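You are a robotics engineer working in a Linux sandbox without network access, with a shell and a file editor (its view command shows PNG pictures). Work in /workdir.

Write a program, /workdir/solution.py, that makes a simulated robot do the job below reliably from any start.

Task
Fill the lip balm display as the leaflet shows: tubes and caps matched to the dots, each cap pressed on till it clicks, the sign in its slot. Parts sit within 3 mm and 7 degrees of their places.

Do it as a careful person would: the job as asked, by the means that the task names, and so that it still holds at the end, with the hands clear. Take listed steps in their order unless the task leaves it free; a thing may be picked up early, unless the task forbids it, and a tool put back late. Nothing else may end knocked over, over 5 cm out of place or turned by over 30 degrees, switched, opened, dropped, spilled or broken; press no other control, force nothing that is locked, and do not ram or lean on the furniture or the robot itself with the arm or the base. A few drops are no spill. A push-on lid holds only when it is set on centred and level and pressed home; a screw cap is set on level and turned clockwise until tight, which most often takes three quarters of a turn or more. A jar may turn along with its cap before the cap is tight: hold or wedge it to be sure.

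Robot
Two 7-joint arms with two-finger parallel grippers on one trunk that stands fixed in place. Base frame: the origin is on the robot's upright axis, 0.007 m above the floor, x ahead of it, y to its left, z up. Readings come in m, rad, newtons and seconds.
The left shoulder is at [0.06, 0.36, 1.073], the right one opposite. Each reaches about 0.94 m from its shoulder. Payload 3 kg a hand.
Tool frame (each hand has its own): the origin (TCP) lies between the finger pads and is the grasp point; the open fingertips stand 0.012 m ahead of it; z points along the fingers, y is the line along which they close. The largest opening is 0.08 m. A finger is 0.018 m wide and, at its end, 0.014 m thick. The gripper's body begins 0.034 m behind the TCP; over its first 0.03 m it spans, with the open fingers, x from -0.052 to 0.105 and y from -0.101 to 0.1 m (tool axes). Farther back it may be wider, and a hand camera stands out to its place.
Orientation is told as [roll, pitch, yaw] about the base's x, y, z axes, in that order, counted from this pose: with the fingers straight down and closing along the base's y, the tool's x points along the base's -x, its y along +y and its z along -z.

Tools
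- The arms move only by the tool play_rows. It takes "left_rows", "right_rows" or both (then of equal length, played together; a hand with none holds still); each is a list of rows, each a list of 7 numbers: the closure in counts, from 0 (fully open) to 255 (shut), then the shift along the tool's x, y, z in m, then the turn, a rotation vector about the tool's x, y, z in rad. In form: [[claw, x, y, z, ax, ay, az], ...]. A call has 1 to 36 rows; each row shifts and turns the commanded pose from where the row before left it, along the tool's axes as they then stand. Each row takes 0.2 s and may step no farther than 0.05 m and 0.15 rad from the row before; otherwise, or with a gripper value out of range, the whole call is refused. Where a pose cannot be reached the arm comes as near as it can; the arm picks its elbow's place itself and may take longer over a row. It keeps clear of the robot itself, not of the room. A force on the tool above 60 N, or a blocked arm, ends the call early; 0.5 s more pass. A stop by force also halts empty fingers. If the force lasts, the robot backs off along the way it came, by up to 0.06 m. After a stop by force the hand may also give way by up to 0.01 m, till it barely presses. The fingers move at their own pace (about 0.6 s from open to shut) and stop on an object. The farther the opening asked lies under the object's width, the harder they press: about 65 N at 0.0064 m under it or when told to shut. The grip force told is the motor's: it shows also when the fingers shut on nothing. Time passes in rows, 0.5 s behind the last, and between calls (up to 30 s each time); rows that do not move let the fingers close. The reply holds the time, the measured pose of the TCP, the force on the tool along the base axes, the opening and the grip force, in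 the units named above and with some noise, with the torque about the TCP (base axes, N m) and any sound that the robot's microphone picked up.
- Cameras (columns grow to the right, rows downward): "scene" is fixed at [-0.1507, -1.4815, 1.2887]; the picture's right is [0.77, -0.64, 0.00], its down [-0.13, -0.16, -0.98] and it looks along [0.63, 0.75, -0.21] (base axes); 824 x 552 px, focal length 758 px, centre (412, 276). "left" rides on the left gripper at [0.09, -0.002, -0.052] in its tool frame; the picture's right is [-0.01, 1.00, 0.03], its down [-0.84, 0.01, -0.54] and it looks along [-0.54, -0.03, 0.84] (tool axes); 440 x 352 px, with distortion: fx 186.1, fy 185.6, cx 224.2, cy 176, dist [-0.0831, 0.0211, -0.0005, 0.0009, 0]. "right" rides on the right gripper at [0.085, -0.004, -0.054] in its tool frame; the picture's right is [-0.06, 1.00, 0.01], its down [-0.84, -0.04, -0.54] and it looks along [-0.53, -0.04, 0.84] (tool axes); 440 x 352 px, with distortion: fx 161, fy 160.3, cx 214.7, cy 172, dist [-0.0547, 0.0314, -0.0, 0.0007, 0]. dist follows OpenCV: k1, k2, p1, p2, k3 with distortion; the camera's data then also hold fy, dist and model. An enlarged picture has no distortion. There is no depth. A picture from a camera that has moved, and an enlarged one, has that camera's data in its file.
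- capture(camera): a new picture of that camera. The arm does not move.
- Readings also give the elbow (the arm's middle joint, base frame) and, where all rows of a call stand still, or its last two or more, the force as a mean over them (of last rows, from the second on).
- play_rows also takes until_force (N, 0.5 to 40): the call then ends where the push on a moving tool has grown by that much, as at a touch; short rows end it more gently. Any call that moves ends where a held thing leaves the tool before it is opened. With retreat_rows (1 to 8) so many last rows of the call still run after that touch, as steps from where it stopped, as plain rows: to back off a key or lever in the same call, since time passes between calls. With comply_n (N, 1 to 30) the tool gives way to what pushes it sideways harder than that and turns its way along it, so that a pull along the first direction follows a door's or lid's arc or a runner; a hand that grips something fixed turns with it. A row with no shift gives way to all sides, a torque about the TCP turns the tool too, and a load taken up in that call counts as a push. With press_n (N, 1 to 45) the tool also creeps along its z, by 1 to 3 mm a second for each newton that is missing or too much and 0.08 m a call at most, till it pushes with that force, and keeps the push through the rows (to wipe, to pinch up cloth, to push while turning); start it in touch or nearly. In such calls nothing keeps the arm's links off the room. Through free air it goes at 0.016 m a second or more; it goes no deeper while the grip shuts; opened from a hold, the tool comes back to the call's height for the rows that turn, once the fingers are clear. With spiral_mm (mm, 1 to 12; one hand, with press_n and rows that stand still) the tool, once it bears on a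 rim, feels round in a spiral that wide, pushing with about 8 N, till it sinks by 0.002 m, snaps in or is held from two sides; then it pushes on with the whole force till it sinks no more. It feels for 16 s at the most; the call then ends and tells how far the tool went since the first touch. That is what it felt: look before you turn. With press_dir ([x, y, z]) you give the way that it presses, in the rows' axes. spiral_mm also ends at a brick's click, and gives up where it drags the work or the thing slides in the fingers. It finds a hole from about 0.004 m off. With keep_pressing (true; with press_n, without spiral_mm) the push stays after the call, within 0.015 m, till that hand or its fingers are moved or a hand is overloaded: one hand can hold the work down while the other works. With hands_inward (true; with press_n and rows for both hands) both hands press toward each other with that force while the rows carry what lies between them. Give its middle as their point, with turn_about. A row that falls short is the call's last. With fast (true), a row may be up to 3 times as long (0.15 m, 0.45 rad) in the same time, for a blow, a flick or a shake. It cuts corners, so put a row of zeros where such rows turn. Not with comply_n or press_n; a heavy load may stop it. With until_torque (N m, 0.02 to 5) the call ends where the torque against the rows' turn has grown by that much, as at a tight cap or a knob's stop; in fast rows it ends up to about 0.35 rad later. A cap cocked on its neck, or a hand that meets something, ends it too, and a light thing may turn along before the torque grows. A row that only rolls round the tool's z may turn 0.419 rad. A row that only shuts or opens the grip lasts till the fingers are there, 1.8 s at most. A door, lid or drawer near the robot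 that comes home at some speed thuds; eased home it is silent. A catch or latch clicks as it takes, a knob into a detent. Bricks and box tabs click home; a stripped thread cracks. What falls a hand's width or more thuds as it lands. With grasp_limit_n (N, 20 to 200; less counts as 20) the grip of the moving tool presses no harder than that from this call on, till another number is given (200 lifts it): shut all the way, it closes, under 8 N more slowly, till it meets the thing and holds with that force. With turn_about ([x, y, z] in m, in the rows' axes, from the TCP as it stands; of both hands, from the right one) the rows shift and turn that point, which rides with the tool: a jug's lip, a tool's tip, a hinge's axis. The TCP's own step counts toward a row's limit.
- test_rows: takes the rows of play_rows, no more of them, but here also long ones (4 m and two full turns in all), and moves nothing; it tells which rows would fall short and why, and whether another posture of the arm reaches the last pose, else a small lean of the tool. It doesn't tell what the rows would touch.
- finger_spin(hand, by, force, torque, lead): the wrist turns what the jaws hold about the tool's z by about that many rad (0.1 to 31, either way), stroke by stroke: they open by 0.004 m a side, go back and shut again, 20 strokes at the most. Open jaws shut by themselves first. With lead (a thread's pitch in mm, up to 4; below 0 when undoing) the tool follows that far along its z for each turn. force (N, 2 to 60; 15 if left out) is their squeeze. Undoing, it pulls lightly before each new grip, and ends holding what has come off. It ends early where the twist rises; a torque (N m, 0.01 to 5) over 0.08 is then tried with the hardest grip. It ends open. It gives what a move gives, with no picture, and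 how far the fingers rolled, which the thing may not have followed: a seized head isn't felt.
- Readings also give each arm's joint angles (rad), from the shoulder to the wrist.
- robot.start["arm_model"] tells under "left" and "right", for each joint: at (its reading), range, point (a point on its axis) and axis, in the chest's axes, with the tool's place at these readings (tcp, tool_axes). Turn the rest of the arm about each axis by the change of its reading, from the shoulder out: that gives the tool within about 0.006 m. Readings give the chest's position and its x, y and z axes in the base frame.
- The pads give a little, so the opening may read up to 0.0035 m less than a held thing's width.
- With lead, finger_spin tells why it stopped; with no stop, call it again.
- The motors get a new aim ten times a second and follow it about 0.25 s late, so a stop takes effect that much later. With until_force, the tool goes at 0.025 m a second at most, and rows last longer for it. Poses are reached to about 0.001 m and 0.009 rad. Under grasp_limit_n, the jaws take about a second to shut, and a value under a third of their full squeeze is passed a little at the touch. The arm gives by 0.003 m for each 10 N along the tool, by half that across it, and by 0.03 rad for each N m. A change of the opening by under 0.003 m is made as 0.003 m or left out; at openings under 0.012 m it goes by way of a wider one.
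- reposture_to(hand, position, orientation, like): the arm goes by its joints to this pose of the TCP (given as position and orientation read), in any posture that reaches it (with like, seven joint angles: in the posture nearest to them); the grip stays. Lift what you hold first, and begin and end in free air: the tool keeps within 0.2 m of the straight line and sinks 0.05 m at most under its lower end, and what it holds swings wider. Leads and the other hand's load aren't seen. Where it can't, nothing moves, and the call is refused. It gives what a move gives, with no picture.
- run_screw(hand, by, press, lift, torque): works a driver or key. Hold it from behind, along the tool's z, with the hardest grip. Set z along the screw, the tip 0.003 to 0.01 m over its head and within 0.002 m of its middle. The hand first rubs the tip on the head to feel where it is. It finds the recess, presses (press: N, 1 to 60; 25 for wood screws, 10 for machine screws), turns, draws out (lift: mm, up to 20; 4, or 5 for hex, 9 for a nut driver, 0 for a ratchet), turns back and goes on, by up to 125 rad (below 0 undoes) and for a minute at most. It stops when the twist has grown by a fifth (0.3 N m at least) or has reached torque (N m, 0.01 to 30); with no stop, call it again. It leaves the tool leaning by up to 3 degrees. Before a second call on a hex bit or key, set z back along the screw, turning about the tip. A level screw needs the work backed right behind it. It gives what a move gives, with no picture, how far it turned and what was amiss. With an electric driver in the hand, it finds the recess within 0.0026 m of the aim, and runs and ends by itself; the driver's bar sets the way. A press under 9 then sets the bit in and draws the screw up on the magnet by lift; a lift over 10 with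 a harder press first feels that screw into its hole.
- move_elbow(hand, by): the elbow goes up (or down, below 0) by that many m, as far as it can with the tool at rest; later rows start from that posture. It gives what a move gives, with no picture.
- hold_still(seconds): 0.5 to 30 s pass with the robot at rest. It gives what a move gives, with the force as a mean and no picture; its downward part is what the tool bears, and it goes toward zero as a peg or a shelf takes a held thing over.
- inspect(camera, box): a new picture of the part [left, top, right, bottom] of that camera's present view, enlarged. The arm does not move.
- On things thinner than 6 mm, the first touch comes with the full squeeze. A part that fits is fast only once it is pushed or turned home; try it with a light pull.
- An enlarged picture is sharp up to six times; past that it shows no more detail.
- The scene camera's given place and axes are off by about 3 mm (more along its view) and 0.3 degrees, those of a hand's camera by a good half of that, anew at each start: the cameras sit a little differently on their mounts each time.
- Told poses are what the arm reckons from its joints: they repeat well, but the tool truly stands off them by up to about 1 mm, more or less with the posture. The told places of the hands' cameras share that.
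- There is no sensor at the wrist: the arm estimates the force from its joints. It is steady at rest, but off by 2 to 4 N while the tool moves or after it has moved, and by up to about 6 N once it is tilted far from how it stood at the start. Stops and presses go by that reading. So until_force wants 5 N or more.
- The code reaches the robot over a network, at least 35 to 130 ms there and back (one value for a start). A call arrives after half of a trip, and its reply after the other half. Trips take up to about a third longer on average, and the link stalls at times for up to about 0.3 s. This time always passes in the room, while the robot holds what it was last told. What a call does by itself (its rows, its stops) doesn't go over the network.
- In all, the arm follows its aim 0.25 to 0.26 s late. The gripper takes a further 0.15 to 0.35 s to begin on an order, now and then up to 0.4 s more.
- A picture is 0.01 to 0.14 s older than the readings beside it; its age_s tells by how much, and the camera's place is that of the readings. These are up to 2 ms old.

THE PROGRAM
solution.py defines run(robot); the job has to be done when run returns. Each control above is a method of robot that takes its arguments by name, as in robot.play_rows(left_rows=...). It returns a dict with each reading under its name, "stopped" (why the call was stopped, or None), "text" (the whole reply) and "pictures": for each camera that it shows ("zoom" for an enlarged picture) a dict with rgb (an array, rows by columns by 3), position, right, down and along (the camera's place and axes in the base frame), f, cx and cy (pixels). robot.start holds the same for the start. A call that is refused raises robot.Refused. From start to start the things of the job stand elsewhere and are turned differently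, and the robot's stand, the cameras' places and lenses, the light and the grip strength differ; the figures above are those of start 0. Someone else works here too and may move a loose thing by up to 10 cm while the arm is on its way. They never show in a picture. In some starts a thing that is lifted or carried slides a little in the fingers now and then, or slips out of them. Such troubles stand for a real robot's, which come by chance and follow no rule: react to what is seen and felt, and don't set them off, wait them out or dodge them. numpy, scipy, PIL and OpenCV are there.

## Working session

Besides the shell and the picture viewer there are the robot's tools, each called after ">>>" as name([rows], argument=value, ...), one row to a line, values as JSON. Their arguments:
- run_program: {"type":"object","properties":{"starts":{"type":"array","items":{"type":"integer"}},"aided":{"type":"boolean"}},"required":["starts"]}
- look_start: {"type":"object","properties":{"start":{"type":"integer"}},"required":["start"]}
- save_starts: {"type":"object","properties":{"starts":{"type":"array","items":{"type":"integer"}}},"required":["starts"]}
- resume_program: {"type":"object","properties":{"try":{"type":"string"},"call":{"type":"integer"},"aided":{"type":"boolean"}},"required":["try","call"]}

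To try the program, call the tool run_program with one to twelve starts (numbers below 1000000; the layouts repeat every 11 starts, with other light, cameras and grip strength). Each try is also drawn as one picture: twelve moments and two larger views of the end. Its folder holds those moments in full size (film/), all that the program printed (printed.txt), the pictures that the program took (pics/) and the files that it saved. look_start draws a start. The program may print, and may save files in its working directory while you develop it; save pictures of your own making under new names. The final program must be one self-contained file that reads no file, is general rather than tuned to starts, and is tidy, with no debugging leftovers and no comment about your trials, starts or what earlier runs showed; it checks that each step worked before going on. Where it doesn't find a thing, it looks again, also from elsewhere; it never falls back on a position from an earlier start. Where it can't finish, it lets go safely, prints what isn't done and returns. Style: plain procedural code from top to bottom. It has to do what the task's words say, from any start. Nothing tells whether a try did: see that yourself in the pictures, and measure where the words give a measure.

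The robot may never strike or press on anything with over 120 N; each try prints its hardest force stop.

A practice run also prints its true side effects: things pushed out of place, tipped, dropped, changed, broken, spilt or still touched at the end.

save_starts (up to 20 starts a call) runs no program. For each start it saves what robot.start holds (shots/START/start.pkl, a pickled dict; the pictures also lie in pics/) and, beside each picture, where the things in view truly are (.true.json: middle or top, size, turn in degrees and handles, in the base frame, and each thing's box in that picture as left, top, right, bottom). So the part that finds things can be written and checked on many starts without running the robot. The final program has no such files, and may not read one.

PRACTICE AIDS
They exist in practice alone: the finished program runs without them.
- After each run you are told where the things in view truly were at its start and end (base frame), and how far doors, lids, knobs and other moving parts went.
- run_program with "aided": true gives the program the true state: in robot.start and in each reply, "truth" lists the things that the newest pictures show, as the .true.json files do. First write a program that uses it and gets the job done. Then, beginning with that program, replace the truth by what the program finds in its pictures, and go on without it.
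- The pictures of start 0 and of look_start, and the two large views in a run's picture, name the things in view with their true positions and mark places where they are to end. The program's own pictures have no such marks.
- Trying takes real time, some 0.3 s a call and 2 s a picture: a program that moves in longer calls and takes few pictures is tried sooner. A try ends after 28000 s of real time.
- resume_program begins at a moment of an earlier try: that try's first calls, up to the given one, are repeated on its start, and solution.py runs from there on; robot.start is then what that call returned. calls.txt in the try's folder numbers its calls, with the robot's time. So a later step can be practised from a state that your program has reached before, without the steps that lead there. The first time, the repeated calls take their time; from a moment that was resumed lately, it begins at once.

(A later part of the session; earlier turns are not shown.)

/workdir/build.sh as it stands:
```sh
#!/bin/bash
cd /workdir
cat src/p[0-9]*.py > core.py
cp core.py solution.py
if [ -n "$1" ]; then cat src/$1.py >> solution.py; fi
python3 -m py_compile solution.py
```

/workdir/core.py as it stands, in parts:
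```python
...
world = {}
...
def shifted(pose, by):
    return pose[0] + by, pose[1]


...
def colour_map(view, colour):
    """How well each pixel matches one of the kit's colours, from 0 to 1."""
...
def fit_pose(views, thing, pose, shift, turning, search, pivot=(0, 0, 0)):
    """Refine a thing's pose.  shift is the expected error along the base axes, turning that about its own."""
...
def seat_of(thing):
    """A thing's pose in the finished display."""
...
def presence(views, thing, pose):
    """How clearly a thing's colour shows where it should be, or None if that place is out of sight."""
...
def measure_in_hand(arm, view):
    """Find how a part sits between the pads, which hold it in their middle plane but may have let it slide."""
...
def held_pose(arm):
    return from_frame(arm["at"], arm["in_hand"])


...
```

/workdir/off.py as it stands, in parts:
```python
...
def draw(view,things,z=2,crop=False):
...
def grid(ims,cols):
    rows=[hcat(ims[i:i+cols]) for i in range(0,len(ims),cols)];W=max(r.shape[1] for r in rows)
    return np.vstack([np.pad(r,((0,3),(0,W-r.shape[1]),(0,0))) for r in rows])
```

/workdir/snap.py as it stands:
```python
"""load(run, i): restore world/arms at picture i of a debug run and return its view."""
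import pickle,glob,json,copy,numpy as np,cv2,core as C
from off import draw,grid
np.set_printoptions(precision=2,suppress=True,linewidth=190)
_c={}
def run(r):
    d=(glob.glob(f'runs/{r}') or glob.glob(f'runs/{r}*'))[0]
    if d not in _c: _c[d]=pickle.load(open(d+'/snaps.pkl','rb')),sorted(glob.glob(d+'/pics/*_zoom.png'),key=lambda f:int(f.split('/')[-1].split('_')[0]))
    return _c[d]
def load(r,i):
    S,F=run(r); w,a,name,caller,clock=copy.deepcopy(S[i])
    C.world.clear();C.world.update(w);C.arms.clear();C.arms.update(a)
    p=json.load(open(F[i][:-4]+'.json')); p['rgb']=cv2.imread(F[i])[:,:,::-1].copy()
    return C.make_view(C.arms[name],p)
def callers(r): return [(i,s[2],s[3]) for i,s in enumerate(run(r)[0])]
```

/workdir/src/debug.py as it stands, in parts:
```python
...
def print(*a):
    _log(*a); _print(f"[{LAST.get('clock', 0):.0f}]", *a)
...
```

>>> run_program(starts=[1,0,3,6], aided=true)

```text
start 1: the program ran to its end; ended at 762 s after 534 calls; force stops 0; side effects: none; picture: runs/010_start1/film.png
truly, at the start (base frame, m): lip balm display stand middle [0.787, -0.039, 0.786], turned -98.0 degrees; open lip balm tube middle [0.794, 0.172, 0.789], turned 98.0 degrees; open lip balm tube middle [0.839, 0.158, 0.789], turned -33.0 degrees; open lip balm tube middle [0.757, 0.129, 0.789], turned 79.0 degrees; open lip balm tube middle [0.818, 0.133, 0.789], turned 124.0 degrees; open lip balm tube middle [0.829, 0.277, 0.789], turned -45.0 degrees; open lip balm tube middle [0.846, 0.187, 0.789], turned 54.0 degrees; open lip balm tube middle [0.782, 0.236, 0.789], turned -155.0 degrees; header sign middle [0.872, -0.28, 0.8], turned 86.0 degrees; lip balm cap middle [0.733, -0.292, 0.768], turned -12.0 degrees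; lip balm cap middle [0.793, -0.263, 0.768], turned 147.0 degrees; lip balm cap middle [0.815, -0.284, 0.768], turned -39.0 degrees; lip balm cap middle [0.801, -0.331, 0.768], turned -44.0 degrees; lip balm cap middle [0.812, -0.215, 0.768], turned 47.0 degrees; lip balm cap middle [0.741, -0.205, 0.768], turned -52.0 degrees; lip balm cap middle [0.751, -0.338, 0.768], turned 105.0 degrees
truly, at the end (base frame, m): lip balm display stand middle [0.787, -0.039, 0.786], turned -98.0 degrees; open lip balm tube middle [0.806, 0.022, 0.814], turned 118.0 degrees; open lip balm tube middle [0.8, -0.019, 0.814], turned -142.0 degrees; open lip balm tube middle [0.793, -0.061, 0.814], turned 99.0 degrees; open lip balm tube middle [0.788, -0.101, 0.814], turned 94.0 degrees; open lip balm tube middle [0.761, 0.007, 0.8], turned -4.0 degrees; open lip balm tube middle [0.756, -0.034, 0.8], turned 134.0 degrees; open lip balm tube middle [0.75, -0.075, 0.8], turned 125.0 degrees; header sign middle [0.872, -0.28, 0.8], turned 86.0 degrees; lip balm cap middle [0.806, 0.022, 0.84], turned -32.0 degrees; lip balm cap middle [0.8, -0.019, 0.84], turned -136.0 degrees; lip balm cap middle [0.793, -0.061, 0.84], turned 11.0 degrees; lip balm cap middle [0.788, -0.101, 0.84], turned -35.0 degrees; lip balm cap middle [0.761, 0.007, 0.826], turned 78.0 degrees; lip balm cap middle [0.756, -0.034, 0.826], turned -81.0 degrees; lip balm cap middle [0.75, -0.075, 0.826], turned 85.0 degrees
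[562] Trouble: the sign is no longer where it was
[592] Trouble: the sign is no longer where it was
[624] Trouble: the sign is not under the hand
[657] Trouble: the sign is not under the hand
[690] Trouble: the sign is not under the hand
[722] Trouble: the sign is not under the hand
[756] Trouble: the sign is not under the hand
[762] Not done: sign

start 0: the program ran to its end; ended at 555 s after 399 calls; force stops 0; side effects: none; picture: runs/010_start0/film.png
truly, at the start (base frame, m): lip balm display stand middle [0.767, -0.03, 0.771], turned -112.0 degrees; open lip balm tube middle [0.774, 0.243, 0.773], turned -137.0 degrees; open lip balm tube middle [0.762, 0.142, 0.773], turned -21.0 degrees; open lip balm tube middle [0.752, 0.208, 0.773], turned -92.0 degrees; open lip balm tube middle [0.822, 0.182, 0.773], turned -41.0 degrees; open lip balm tube middle [0.851, 0.199, 0.773], turned 37.0 degrees; open lip balm tube middle [0.821, 0.138, 0.773], turned 179.0 degrees; open lip balm tube middle [0.846, 0.289, 0.773], turned -151.0 degrees; header sign middle [0.831, -0.288, 0.785], turned 85.0 degrees; lip balm cap middle [0.778, -0.326, 0.752], turned -119.0 degrees; lip balm cap middle [0.763, -0.206, 0.752], turned -35.0 degrees; lip balm cap middle [0.713, -0.217, 0.752], turned 14.0 degrees; lip balm cap middle [0.74, -0.354, 0.752], turned -17.0 degrees; lip balm cap middle [0.777, -0.243, 0.752], turned 148.0 degrees; lip balm cap middle [0.698, -0.308, 0.752], turned -150.0 degrees; lip balm cap middle [0.693, -0.27, 0.752], turned -51.0 degrees
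truly, at the end (base frame, m): lip balm display stand middle [0.767, -0.03, 0.771], turned -112.0 degrees; open lip balm tube middle [0.8, 0.026, 0.8], turned -87.0 degrees; open lip balm tube middle [0.783, -0.014, 0.8], turned -31.0 degrees; open lip balm tube middle [0.682, 0.077, 0.773], turned -113.0 degrees; open lip balm tube middle [0.751, -0.093, 0.8], turned -168.0 degrees; open lip balm tube middle [0.851, 0.199, 0.773], turned 37.0 degrees; open lip balm tube middle [0.821, 0.138, 0.773], turned 179.0 degrees; open lip balm tube middle [0.846, 0.289, 0.773], turned -151.0 degrees; header sign middle [0.831, -0.288, 0.785], turned 85.0 degrees; lip balm cap middle [0.8, 0.026, 0.827], turned -121.0 degrees; lip balm cap middle [0.783, -0.014, 0.827], turned 102.0 degrees; lip balm cap middle [0.713, -0.217, 0.752], turned 14.0 degrees; lip balm cap middle [0.751, -0.093, 0.827], turned 3.0 degrees; lip balm cap middle [0.777, -0.243, 0.752], turned 148.0 degrees; lip balm cap middle [0.698, -0.308, 0.752], turned -150.0 degrees; lip balm cap middle [0.693, -0.27, 0.752], turned -51.0 degrees
[199] Trouble: the orange cap is not seen in its place
[312] Trouble: the yellow tube is not seen in its place
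[361] Trouble: the hand met something on its way down to the yellow cap
[399] Trouble: the hand met something on its way down to the yellow cap
[436] Trouble: the hand met something on its way down to the yellow cap
[475] Trouble: the hand met something on its way down to the yellow cap
[512] Trouble: the hand met something on its way down to the yellow cap
[550] Trouble: the hand met something on its way down to the yellow cap
[555] Not done: yellow cap, blue tube, purple tube, pink tube, blue cap, purple cap, pink cap, sign

start 3: the program ran to its end; ended at 509 s after 338 calls; force stops 0; side effects: none; picture: runs/010_start3/film.png
truly, at the start (base frame, m): lip balm display stand middle [0.766, 0.146, 0.768], turned -104.0 degrees; open lip balm tube middle [0.812, 0.296, 0.77], turned -9.0 degrees; open lip balm tube middle [0.797, 0.347, 0.77], turned -14.0 degrees; open lip balm tube middle [0.758, 0.278, 0.77], turned -57.0 degrees; open lip balm tube middle [0.796, 0.375, 0.77], turned 63.0 degrees; open lip balm tube middle [0.716, 0.385, 0.77], turned -31.0 degrees; open lip balm tube middle [0.73, 0.328, 0.77], turned 132.0 degrees; open lip balm tube middle [0.793, 0.423, 0.77], turned -102.0 degrees; header sign middle [0.866, -0.101, 0.781], turned 105.0 degrees; lip balm cap middle [0.749, -0.086, 0.75], turned -110.0 degrees; lip balm cap middle [0.838, -0.078, 0.75], turned 151.0 degrees; lip balm cap middle [0.827, -0.112, 0.75], turned -169.0 degrees; lip balm cap middle [0.825, -0.033, 0.75], turned -74.0 degrees; lip balm cap middle [0.755, -0.155, 0.75], turned 165.0 degrees; lip balm cap middle [0.83, -0.15, 0.75], turned 38.0 degrees; lip balm cap middle [0.742, -0.056, 0.75], turned 103.0 degrees
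truly, at the end (base frame, m): lip balm display stand middle [0.766, 0.146, 0.768], turned -104.0 degrees; open lip balm tube middle [0.79, 0.203, 0.795], turned 1.0 degrees; open lip balm tube middle [0.78, 0.163, 0.795], turned 16.0 degrees; open lip balm tube middle [0.77, 0.124, 0.795], turned -67.0 degrees; open lip balm tube middle [0.761, 0.085, 0.795], turned 43.0 degrees; open lip balm tube middle [0.716, 0.385, 0.77], turned -31.0 degrees; open lip balm tube middle [0.73, 0.328, 0.77], turned 132.0 degrees; open lip balm tube middle [0.793, 0.423, 0.77], turned -102.0 degrees; header sign middle [0.866, -0.101, 0.781], turned 105.0 degrees; lip balm cap middle [0.79, 0.203, 0.821], turned -117.0 degrees; lip balm cap middle [0.838, -0.078, 0.75], turned 151.0 degrees; lip balm cap middle [0.827, -0.112, 0.75], turned -169.0 degrees; lip balm cap middle [0.825, -0.033, 0.75], turned -74.0 degrees; lip balm cap middle [0.755, -0.155, 0.75], turned 165.0 degrees; lip balm cap middle [0.83, -0.15, 0.75], turned 38.0 degrees; lip balm cap middle [0.742, -0.056, 0.75], turned 103.0 degrees
[41] Trouble: the sign is no longer where it was
[95] Trouble: the sign is no longer where it was
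[286] Trouble: the green cap is not under the hand
[323] Trouble: the green cap is not under the hand
[359] Trouble: the green cap is not under the hand
[395] Trouble: the green cap is not under the hand
[431] Trouble: the green cap is not under the hand
[466] Trouble: the green cap is not under the hand
[502] Trouble: the green cap is not under the hand
[509] Not done: orange cap, yellow cap, green cap, blue tube, purple tube, pink tube, blue cap, purple cap, pink cap, sign

start 6: the program ran to its end; ended at 538 s after 373 calls; force stops 0; side effects: none; picture: runs/010_start6/film.png
truly, at the start (base frame, m): lip balm display stand middle [0.785, 0.104, 0.767], turned -103.0 degrees; open lip balm tube middle [0.808, 0.308, 0.77], turned -42.0 degrees; open lip balm tube middle [0.805, 0.412, 0.77], turned 148.0 degrees; open lip balm tube middle [0.729, 0.369, 0.77], turned 146.0 degrees; open lip balm tube middle [0.801, 0.278, 0.77], turned -171.0 degrees; open lip balm tube middle [0.73, 0.318, 0.77], turned -125.0 degrees; open lip balm tube middle [0.734, 0.42, 0.77], turned -43.0 degrees; open lip balm tube middle [0.775, 0.385, 0.77], turned 174.0 degrees; header sign middle [0.887, -0.112, 0.781], turned 93.0 degrees; lip balm cap middle [0.825, -0.069, 0.748], turned -64.0 degrees; lip balm cap middle [0.753, -0.18, 0.748], turned -54.0 degrees; lip balm cap middle [0.779, -0.103, 0.748], turned 154.0 degrees; lip balm cap middle [0.803, -0.04, 0.748], turned 104.0 degrees; lip balm cap middle [0.751, -0.061, 0.748], turned 144.0 degrees; lip balm cap middle [0.812, -0.178, 0.748], turned -101.0 degrees; lip balm cap middle [0.806, -0.125, 0.748], turned -167.0 degrees
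truly, at the end (base frame, m): lip balm display stand middle [0.785, 0.104, 0.767], turned -103.0 degrees; open lip balm tube middle [0.685, -0.012, 0.77], turned -12.0 degrees; open lip balm tube middle [0.799, 0.123, 0.796], turned 77.0 degrees; open lip balm tube middle [0.79, 0.081, 0.796], turned -164.0 degrees; open lip balm tube middle [0.779, 0.04, 0.796], turned 180.0 degrees; open lip balm tube middle [0.73, 0.318, 0.77], turned -125.0 degrees; open lip balm tube middle [0.734, 0.42, 0.77], turned -43.0 degrees; open lip balm tube middle [0.775, 0.385, 0.77], turned 174.0 degrees; header sign middle [0.887, -0.112, 0.781], turned 93.0 degrees; lip balm cap middle [0.651, 0.002, 0.748], turned -135.0 degrees; lip balm cap middle [0.799, 0.123, 0.823], turned 52.0 degrees; lip balm cap middle [0.79, 0.081, 0.823], turned -156.0 degrees; lip balm cap middle [0.803, -0.04, 0.748], turned 104.0 degrees; lip balm cap middle [0.751, -0.061, 0.748], turned 144.0 degrees; lip balm cap middle [0.812, -0.178, 0.748], turned -101.0 degrees; lip balm cap middle [0.806, -0.125, 0.748], turned -167.0 degrees
[266] Trouble: the red cap is not seen in the hand
[268] While clearing the hands: the red cap is not seen in the hand
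[308] Trouble: the red tube is not seen in its place
[311] While clearing the hands: the red cap is not seen in the hand
[317] While clearing the hands: the right arm fell 70 mm short
[360] Trouble: the red tube is not seen in its place
[364] While clearing the hands: the red cap is not seen in the hand
[370] While clearing the hands: the right arm fell 91 mm short
[401] Trouble: the red cap is not under the hand
[403] While clearing the hands: the red cap is not seen in the hand
[409] While clearing the hands: the right arm fell 77 mm short
[442] Trouble: the hand met something on its way down to the red cap
[444] While clearing the hands: the red cap is not seen in the hand
[450] While clearing the hands: the right arm fell 85 mm short
[480] Trouble: the red cap is not under the hand
[482] While clearing the hands: the red cap is not seen in the hand
[490] While clearing the hands: the right arm fell 75 mm short
[523] Trouble: the hand met something on its way down to the red cap
[525] While clearing the hands: the red cap is not seen in the hand
[530] While clearing the hands: the right arm fell 84 mm short
[534] While clearing the hands: the left arm fell 8 mm short
[538] While clearing the hands: the right arm fell 84 mm short
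[538] Not done: red cap, green cap, blue tube, purple tube, pink tube, blue cap, purple cap, pink cap, sign
```

```bash
cd /workdir; cat > lg.sh <<'EOF'
#!/bin/bash
# lg.sh run from to : log lines between robot times
awk -v a=${2:-0} -v b=${3:-99999} '{t=substr($1,2,length($1)-2)+0; if(t>=a&&t<=b) print}' runs/$1/log.txt | grep -v "   press" | cut -c1-${W:-175}
EOF
chmod +x lg.sh; grep -h "survey\|calibrate" runs/010_start*/log.txt | awk '!s[$3$4]++' | cut -c1-260 | head -24; echo; ./lg.sh 010_start0 60 362
```

```text
[2] calibrate_camera #0 left [1.54 0.47 0.78]
[4] calibrate_camera #1 right [-1.85  0.12  3.46]
[14] survey #13 mat=0.7430 k=0.9736 stand=[764.62 -29.23 743.51] -22.2 loose=15 lying=[] errors=[(('tube', 'green'), np.float64(3.4)), (('tube', 'blue'), np.float64(3.2))]
[215] survey #57 mat=0.7430 k=0.9736 stand=[764.64 -29.39 743.31] -22.2 loose=10 lying=[] errors=[(('tube', 'blue'), np.float64(3.0)), (('cap', 'yellow'), np.float64(51.3))]
[342] survey #88 mat=0.7430 k=0.9736 stand=[764.61 -29.33 743.23] -22.2 loose=8 lying=[] errors=[(('cap', 'yellow'), np.float64(148.8))]
[379] survey #102 mat=0.7430 k=0.9736 stand=[764.63 -29.4  743.39] -22.2 loose=8 lying=[] errors=[(('cap', 'yellow'), np.float64(149.0))]
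[416] survey #116 mat=0.7430 k=0.9736 stand=[764.61 -29.53 743.52] -22.3 loose=8 lying=[] errors=[(('cap', 'yellow'), np.float64(148.7))]
[454] survey #130 mat=0.7430 k=0.9736 stand=[764.68 -29.48 743.46] -22.3 loose=8 lying=[] errors=[(('cap', 'yellow'), np.float64(148.6))]
[492] survey #144 mat=0.7430 k=0.9736 stand=[764.77 -29.41 743.34] -22.2 loose=8 lying=[] errors=[(('tube', 'blue'), np.float64(3.1)), (('cap', 'yellow'), np.float64(148.8))]
[529] survey #158 mat=0.7430 k=0.9736 stand=[764.63 -29.42 743.59] -22.2 loose=8 lying=[] errors=[(('tube', 'blue'), np.float64(3.3)), (('cap', 'yellow'), np.float64(148.7))]
[4] calibrate_camera #1 left [ 0.09  0.92 -3.18]
[6] calibrate_camera #2 right [-1.47  0.85 -0.55]
[16] survey #14 mat=0.7591 k=0.9433 stand=[786.1  -40.41 758.16] -8.0 loose=15 lying=[] errors=[(('sign', 'stripe'), np.float64(3.5))]
[580] survey #104 mat=0.7591 k=0.9433 stand=[786.22 -40.4  758.22] -8.1 loose=1 lying=[] errors=[(('sign', 'stripe'), np.float64(3.7))]
[610] survey #117 mat=0.7591 k=0.9433 stand=[785.82 -40.44 758.2 ] -7.9 loose=1 lying=[] errors=[(('sign', 'stripe'), np.float64(3.6))]
[642] survey #131 mat=0.7591 k=0.9433 stand=[786.7  -40.53 758.33] -8.4 loose=1 lying=[] errors=[(('sign', 'stripe'), np.float64(3.2))]
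[675] survey #145 mat=0.7591 k=0.9433 stand=[786.87 -40.6  758.37] -8.3 loose=1 lying=[] errors=[(('sign', 'stripe'), np.float64(3.3))]
[709] survey #159 mat=0.7591 k=0.9433 stand=[786.07 -40.28 758.25] -8.0 loose=1 lying=[] errors=[(('sign', 'stripe'), np.float64(3.4))]
[741] survey #173 mat=0.7591 k=0.9433 stand=[786.58 -40.3  758.41] -8.4 loose=1 lying=[] errors=[(('sign', 'stripe'), np.float64(3.5))]
[14] survey #13 mat=0.7423 k=0.9232 stand=[765.4  144.91 741.68] -13.8 loose=15 lying=[] errors=[(('cap', 'orange'), np.float64(3.0))]
[66] survey #30 mat=0.7423 k=0.9232 stand=[765.17 145.21 742.16] -13.8 loose=15 lying=[] errors=[]
[122] survey #47 mat=0.7423 k=0.9232 stand=[765.54 144.71 741.22] -13.8 loose=15 lying=[] errors=[(('sign', 'stripe'), np.float64(3.1))]
[305] survey #87 mat=0.7423 k=0.9232 stand=[765.61 144.62 741.02] -13.8 loose=10 lying=[] errors=[(('cap', 'orange'), np.float64(3.0))]
[341] survey #101 mat=0.7423 k=0.9232 stand=[765.32 145.18 741.87] -13.8 loose=10 lying=[] errors=[]

[65] take #20 ('tube', 'orange') w=14.7 in_hand=[12.55 -0.   49.14] ang=-15.1
[67] measure_in_hand #21 in_hand=[12.07 -0.46 49.64] ang=-15.1 err=[-0.09  0.63  0.69] true tilt=1 mine=0.1
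[69] measure_in_hand #22 in_hand=[12.54 -0.52 49.4 ] ang=-15.1 err=[-0.22  1.18  1.1 ] true tilt=1 mine=0.1
[71] line_up #22 off=[ 0.19 -0.3   3.86] vs seat=[0. 0. 0.] left p=[783.3 -11.9 843.5] spin=-70 tilt=15 stretch=0.689
[73] push_in #22 True off=[  0.5   -0.51 -20.18] F=[1.8 0.  1.6]
[76] confirm_seated #23 ('tube', 'orange') [-0.08  0.04  0.44] [ 0.02 -0.02]
[76] plan_part #23 ('tube', 'yellow') cost=1.3 left p=[751.18 209.66 794.03] spin=-60 tilt=15 stretch=0.593
[89] take #25 ('tube', 'yellow') w=14.7 in_hand=[13.04 -0.   49.81] ang=-15.1
[92] measure_in_hand #26 in_hand=[12.92 -0.08 49.88] ang=-15.1 err=[0.21 0.95 0.44] true tilt=0 mine=0.3
[93] measure_in_hand #27 in_hand=[13.22  0.08 49.76] ang=-15.2 err=[-0.24  1.08  0.87] true tilt=0 mine=0.3
[93] line_up #27 off=[-0.05  0.1   7.05] vs seat=[0. 0. 0.] left p=[766.6 -51.6 847.2] spin=-70 tilt=15 stretch=0.692
[96] push_in #27 True off=[  0.57   0.   -20.19] F=[1.8 1.5 0.8]
[99] confirm_seated #28 ('tube', 'yellow') [0.29 0.28 0.31] [-0.14  0.28]
[99] plan_part #28 ('tube', 'green') cost=2.0 left p=[820.65 182.15 793.41] spin=50 tilt=15 stretch=0.677
[114] take #30 ('tube', 'green') w=14.7 in_hand=[12.33  0.   49.67] ang=-15.0
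[120] measure_in_hand #31 in_hand=[12.33  0.05 51.42] ang=-14.9 err=[-0.21  0.65  0.6 ] true tilt=1 mine=0.4
[122] measure_in_hand #32 in_hand=[12.19 -0.04 51.77] ang=-14.9 err=[-0.33  1.44  0.4 ] true tilt=1 mine=0.4
[122] line_up #32 off=[-0.04  0.04  6.73] vs seat=[0. 0. 0.] left p=[750.1 -90.  848.4] spin=-70 tilt=15 stretch=0.696
[124] push_in #32 True off=[  0.26   0.45 -20.21] F=[1.2 2.  4.1]
[128] confirm_seated #33 ('tube', 'green') [-0.09 -0.03  0.27] [0.04 0.33]
[128] plan_part #33 ('cap', 'red') cost=0.6 right p=[ 775.54 -325.56  759.54] spin=40 tilt=20 stretch=0.593
[147] take #35 ('cap', 'red') w=15.4 in_hand=[ 4.84  0.   16.36] ang=-19.9
[151] measure_in_hand #36 in_hand=[ 4.7  -0.18 16.47] ang=-19.9 err=[-1.49  0.01 -0.09] true tilt=1 mine=0.1
[153] measure_in_hand #38 in_hand=[ 4.69 -0.2  16.42] ang=-19.9 err=[-1.78 -0.21 -0.54] true tilt=1 mine=0.1
[155] line_up #38 off=[0.44 0.31 4.06] vs seat=[ 0.1  -1.15  0.22] right p=[797.8  24.6 852.4] spin=40 tilt=20 stretch=0.683
[157] push_in #38 True off=[  0.49   0.77 -13.28] F=[-1.1 -0.6  4.4]
[159] plan_press #38 ('cap', 'red') cost=2.9 right p=[800.56  27.34 849.77] spin=30 tilt=15 stretch=0.699
[161] confirm_seated #39 ('cap', 'red') [ 0.12 -0.51  1.35] [ 0.14 -0.08]
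[167]    REPLY ['heard: snap']
[169] press_cap #39 ('cap', 'red') ok
[169] plan_part #39 ('cap', 'orange') cost=0.4 right p=[ 760.96 -205.56  759.47] spin=-50 tilt=10 stretch=0.625
[185] take #41 ('cap', 'orange') w=15.4 in_hand=[ 2.5 -0.  16.9] ang=-10.1
[190] measure_in_hand #42 in_hand=[ 2.44 -0.11 17.35] ang=-10.1 err=[-1.39 -0.    0.18] true tilt=1 mine=0.1
[191] measure_in_hand #44 in_hand=[ 2.66  0.04 17.15] ang=-10.1 err=[-1.37 -0.49  0.54] true tilt=1 mine=0.1
[194] line_up #44 off=[0.4  0.04 2.79] vs seat=[-0.62 -1.52  0.5 ] right p=[781.8 -15.2 852. ] spin=50 tilt=10 stretch=0.681
[195] push_in #44 True off=[  0.03   0.79 -13.67] F=[-0.9  0.6  3.1]
[198] plan_press #44 ('cap', 'orange') cost=1.0 right p=[785.16 -10.99 849.77] spin=40 tilt=10 stretch=0.684
[199] Trouble: the orange cap is not seen in its place
[215] survey #57 mat=0.7430 k=0.9736 stand=[764.64 -29.39 743.31] -22.2 loose=10 lying=[] errors=[(('tube', 'blue'), np.float64(3.0)), (('cap', 'yellow'), np.float64(51.3))]
[215] plan_part #57 ('cap', 'orange') cost=4.0 right p=[780.45 -13.49 836.31] spin=10 tilt=10 stretch=0.680
[238] take #59 ('cap', 'orange') w=15.7 in_hand=[ 2.19 -0.   16.78] ang=-10.1
[241] measure_in_hand #60 in_hand=[ 1.94 -0.01 17.37] ang=-10.1 err=[-1.63 -0.35  1.06] true tilt=0 mine=0.3
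[243] measure_in_hand #62 in_hand=[ 1.46  0.   17.63] ang=-10.1 err=[-1.04 -0.15  0.58] true tilt=0 mine=0.2
[245] line_up #62 off=[-0.29  0.09  2.47] vs seat=[-1.21 -1.22  0.54] right p=[779.6 -16.  851.9] spin=50 tilt=10 stretch=0.679
[247] push_in #62 True off=[  0.29   0.23 -13.58] F=[-0.3 -0.1  5.7]
[249] plan_press #62 ('cap', 'orange') cost=1.0 right p=[785.08 -11.22 849.68] spin=40 tilt=10 stretch=0.684
[251] confirm_seated #63 ('cap', 'orange') [-0.54  0.2   0.8 ] [-0.09 -0.02]
[256]    REPLY ['heard: snap']
[258] press_cap #63 ('cap', 'orange') ok
[258] plan_part #63 ('cap', 'yellow') cost=4.0 right p=[765.8  -52.51 806.32] spin=120 tilt=0 stretch=0.685
[258] plan_part #63 ('cap', 'green') cost=0.0 right p=[ 738.7  -353.55  759.53] spin=50 tilt=0 stretch=0.600
[273] take #65 ('cap', 'green') w=15.4 in_hand=[-0.04  0.   17.45] ang=0.3
[276] measure_in_hand #66 in_hand=[-0.08 -0.17 17.69] ang=0.3 err=[-1.35 -0.99  1.  ] true tilt=0 mine=0.2
[277] measure_in_hand #68 in_hand=[-0.01 -0.1  17.63] ang=0.3 err=[-0.85 -0.73  0.46] true tilt=0 mine=0.2
[280] line_up #68 off=[-0.17 -0.36  3.37] vs seat=[ 0.11 -0.46  0.41] right p=[750.3 -93.8 853.3] spin=71 tilt=0 stretch=0.653
[282] push_in #68 True off=[ -0.38   0.25 -13.49] F=[-0.7 -0.3  2.8]
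[285] plan_press #68 ('cap', 'green') cost=0.0 right p=[750.4  -93.14 849.44] spin=70 tilt=0 stretch=0.653
[286] confirm_seated #69 ('cap', 'green') [-0.45  0.2   0.79] [0.11 0.01]
[293]    REPLY ['heard: snap']
[295] press_cap #69 ('cap', 'green') ok
[295] plan_part #69 ('cap', 'yellow') cost=4.1 right p=[765.8  -52.51 806.32] spin=120 tilt=0 stretch=0.685
[308] take #71 ('cap', 'yellow') w=15.4 in_hand=[-0.2  -0.   17.03] ang=0.2
[310] measure_in_hand #72 in_hand=[-0.7  -0.1  34.87] ang=0.3 err=[-16.08 -38.82  55.61] true tilt=0 mine=0.2
[312] measure_in_hand #74 in_hand=[-4.27 -0.11 37.85] ang=7.0 err=[-15.8  -37.28  18.55] true tilt=0 mine=6.6
[312] Trouble: the yellow tube is not seen in its place
[315] measure_in_hand #75 in_hand=[-4.5  -0.13 38.03] ang=7.0 err=[-120.72   54.39   51.2 ] true tilt=0 mine=0.0
[317] measure_in_hand #76 in_hand=[-4.51 -0.06 38.02] ang=7.0 err=[-119.99   53.37  -66.9 ] true tilt=0 mine=0.0
[342] survey #88 mat=0.7430 k=0.9736 stand=[764.61 -29.33 743.23] -22.2 loose=8 lying=[] errors=[(('cap', 'yellow'), np.float64(148.8))]
[342] plan_part #88 ('cap', 'yellow') cost=0.0 right p=[681.31  75.72 759.85] spin=100 tilt=0 stretch=0.679
[361] Trouble: the hand met something on its way down to the yellow cap
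```

```bash
cd /workdir && ./build.sh; ./lg.sh 010_start6 225 312; ./lg.sh 010_start3 240 290; python3 - <<'EOF'
from snap import *
for r in ('010_start0','010_start1','010_start3','010_start6'):
    S,F=run(r); L=open(f'runs/{r}/log.txt').read().split('\n')
    ts=[float(l[1:l.index(']')]) for l in L if 'Trouble' in l]
    print(r,[(t,max(i for i,s in enumerate(S) if s[4]<=t+0.5)) for t in ts])
EOF
```

```text
[230] confirm_seated #45 ('cap', 'yellow') [ 0.9   0.78 -0.  ] [0.16 0.36]
[238]    REPLY ['heard: snap']
[241] press_cap #45 ('cap', 'yellow') ok
[241] plan_part #45 ('cap', 'red') cost=inf None
[241] plan_part #45 ('cap', 'green') cost=inf None
[241] plan_part #45 ('cap', 'red') cost=2.3 right p=[822.42 -69.   755.41] spin=-30 tilt=15 stretch=0.709
[261] take #47 ('cap', 'red') w=15.4 in_hand=[ 3.68 -0.   15.98] ang=-14.7
[266] Trouble: the red cap is not seen in the hand
[268] While clearing the hands: the red cap is not seen in the hand
[277]    REPLY ['heard: thud']
[282] survey #61 mat=0.7386 k=0.9662 stand=[783.98 104.18 739.23] -13.1 loose=9 lying=[] errors=[(('cap', 'red'), np.float64(51.2))]
[282] plan_part #61 ('cap', 'red') cost=4.0 left p=[807.61 164.18 801.33] spin=-50 tilt=0 stretch=0.688
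[305] take #63 ('cap', 'red') w=15.4 in_hand=[ 0.07  0.   16.71] ang=-0.1
[307] measure_in_hand #64 in_hand=[ 0.3  -0.23 32.34] ang=-0.1 err=[ 8.21 41.21 58.28] true tilt=0 mine=0.4
[308] measure_in_hand #66 in_hand=[-0.12 -0.02 33.11] ang=-0.1 err=[ 8.91 42.05 19.11] true tilt=0 mine=0.3
[308] Trouble: the red tube is not seen in its place
[311] While clearing the hands: the red cap is not seen in the hand
[250] take #69 ('cap', 'red') w=14.6 in_hand=[ 4.56 -0.   15.49] ang=-19.9
[253] measure_in_hand #70 in_hand=[ 4.23 -0.01 15.1 ] ang=-19.9 err=[-0.05  1.6   0.66] true tilt=1 mine=0.4
[254] measure_in_hand #72 in_hand=[ 4.02  0.32 14.64] ang=-19.9 err=[0.72 1.69 2.17] true tilt=1 mine=0.0
[257] line_up #72 off=[0.71 0.2  4.53] vs seat=[-0.12  0.76 -0.36] left p=[789.8 206.  844.6] spin=-70 tilt=20 stretch=0.626
[259] push_in #72 True off=[  0.77  -0.22 -10.04] F=[-0.7  0.3  2.3]
[262] plan_press #72 ('cap', 'red') cost=0.0 left p=[789.93 204.   842.58] spin=-60 tilt=0 stretch=0.659
[265] confirm_seated #73 ('cap', 'red') [0.19 0.36 1.3 ] [-0.    0.04]
[272]    REPLY ['heard: snap']
[274] press_cap #73 ('cap', 'red') ok
[274] plan_part #73 ('cap', 'orange') cost=8.8 right p=[834.18 -77.72 759.7 ] spin=210 tilt=35 stretch=0.663
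[274] plan_part #73 ('cap', 'yellow') cost=7.6 right p=[ 824.26 -111.29  759.05] spin=40 tilt=25 stretch=0.662
[274] plan_part #73 ('cap', 'green') cost=2.6 right p=[822.13 -31.57 759.34] spin=160 tilt=25 stretch=0.700
[286] Trouble: the green cap is not under the hand
010_start0 [(199.0, 45), (312.0, 74), (361.0, 90), (399.0, 104), (436.0, 118), (475.0, 132), (512.0, 146), (550.0, 160)]
010_start1 [(562.0, 92), (592.0, 105), (624.0, 119), (657.0, 133), (690.0, 147), (722.0, 161), (756.0, 175)]
010_start3 [(41.0, 16), (95.0, 33), (286.0, 75), (323.0, 89), (359.0, 103), (395.0, 117), (431.0, 131), (466.0, 145), (502.0, 159)]
010_start6 [(266.0, 48), (308.0, 66), (360.0, 84), (401.0, 99), (442.0, 114), (480.0, 129), (523.0, 144)]
```

```bash
cd /workdir && python3 - <<'EOF'
from snap import *
ims=[]
v=load('010_start0',45); th=('cap','orange'); ims.append(draw(v,{th:C.shifted(C.seat_of(th),0.002*C.UP)},z=1.4))
for r,i in (('010_start1',92),('010_start1',119),('010_start3',16),('010_start3',33)):
    v=load(r,i); print(r,i,C.presence([v],C.SIGN,C.world['loose'][C.SIGN])); ims.append(draw(v,{C.SIGN:C.world['loose'][C.SIGN]},z=1.4))
for i in (74,75):
    v=load('010_start3',i); th=('cap','green'); ims.append(draw(v,{th:C.world['loose'][th]},z=1.4))
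for i in (48,49):
    v=load('010_start6',i); arm=v['arm']; ims.append(draw(v,{arm['held']:C.held_pose(arm)},z=1.4))
cv2.imwrite('v/a.png',grid(ims,3))
EOF
```

```text
010_start1 92 0.0
010_start1 119 0.0
010_start3 16 0.0
010_start3 33 0.0
```

View /workdir/v/a.png

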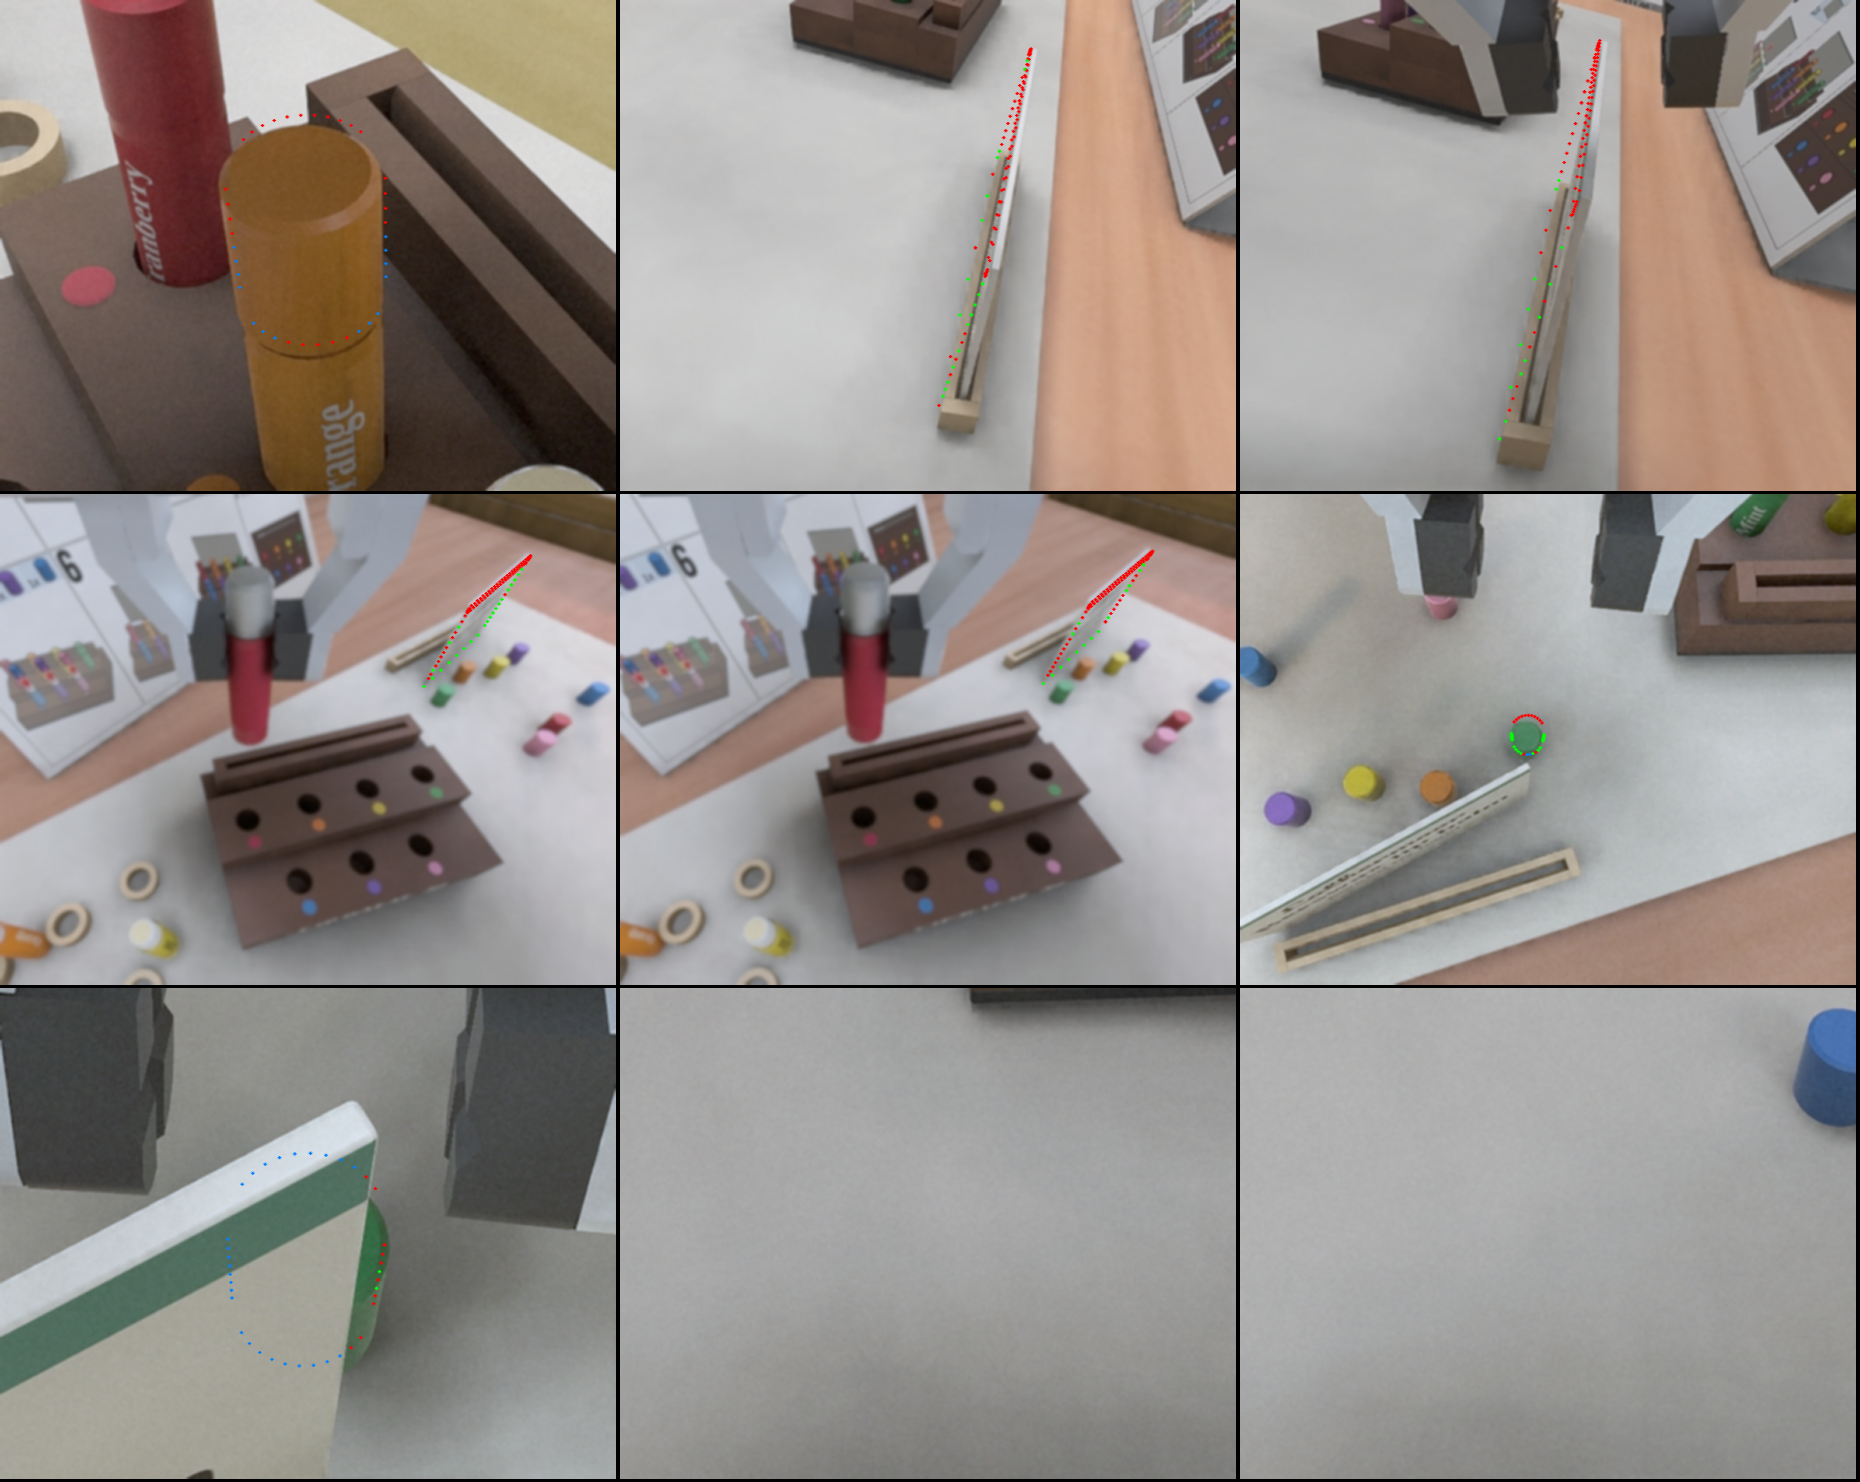

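```bash
cd /workdir && python3 - <<'EOF'
from snap import *
ims=[]
v=load('010_start0',45); th=('cap','orange')
st=C.shifted(C.seat_of(th),0.002*C.UP)
p,sh=C.fit_pose([v],th,st,(0.0006,0.0006,0.002),(0.02,0.02,0),0.005); print((p[0]-C.seat_of(th)[0])*1e3,sh)
ims.append(draw(v,{th:p},z=1.4)); ims.append(cv2.cvtColor(cv2.resize(np.uint8(C.colour_map(v,'orange')[::-1,::-1]*255),None,fx=1.4,fy=1.4),8))
print(v['hsv'][300,200],v['hsv'][250,60],v['hsv'][100,100],v['hsv'][230,220])
for i in (70,72):
    v=load('010_start3',i); arm=v['arm']; C.measure_in_hand(arm,v); ims.append(draw(v,{arm['held']:C.held_pose(arm)},z=1.4))
for i in (31,32):
    v=load('010_start0',i); arm=v['arm']; ims.append(draw(v,{arm['held']:C.held_pose(arm)},z=1.4))
cv2.imwrite('v/a.png',grid(ims,3))
EOF
```

```text
[-0.45  0.06  0.99] 0.4473684210526316
[ 17.37   0.01 209.94] [ 61.86   0.01 209.6 ] [22.78  0.77 10.72] [28.64  0.79 92.49]
```

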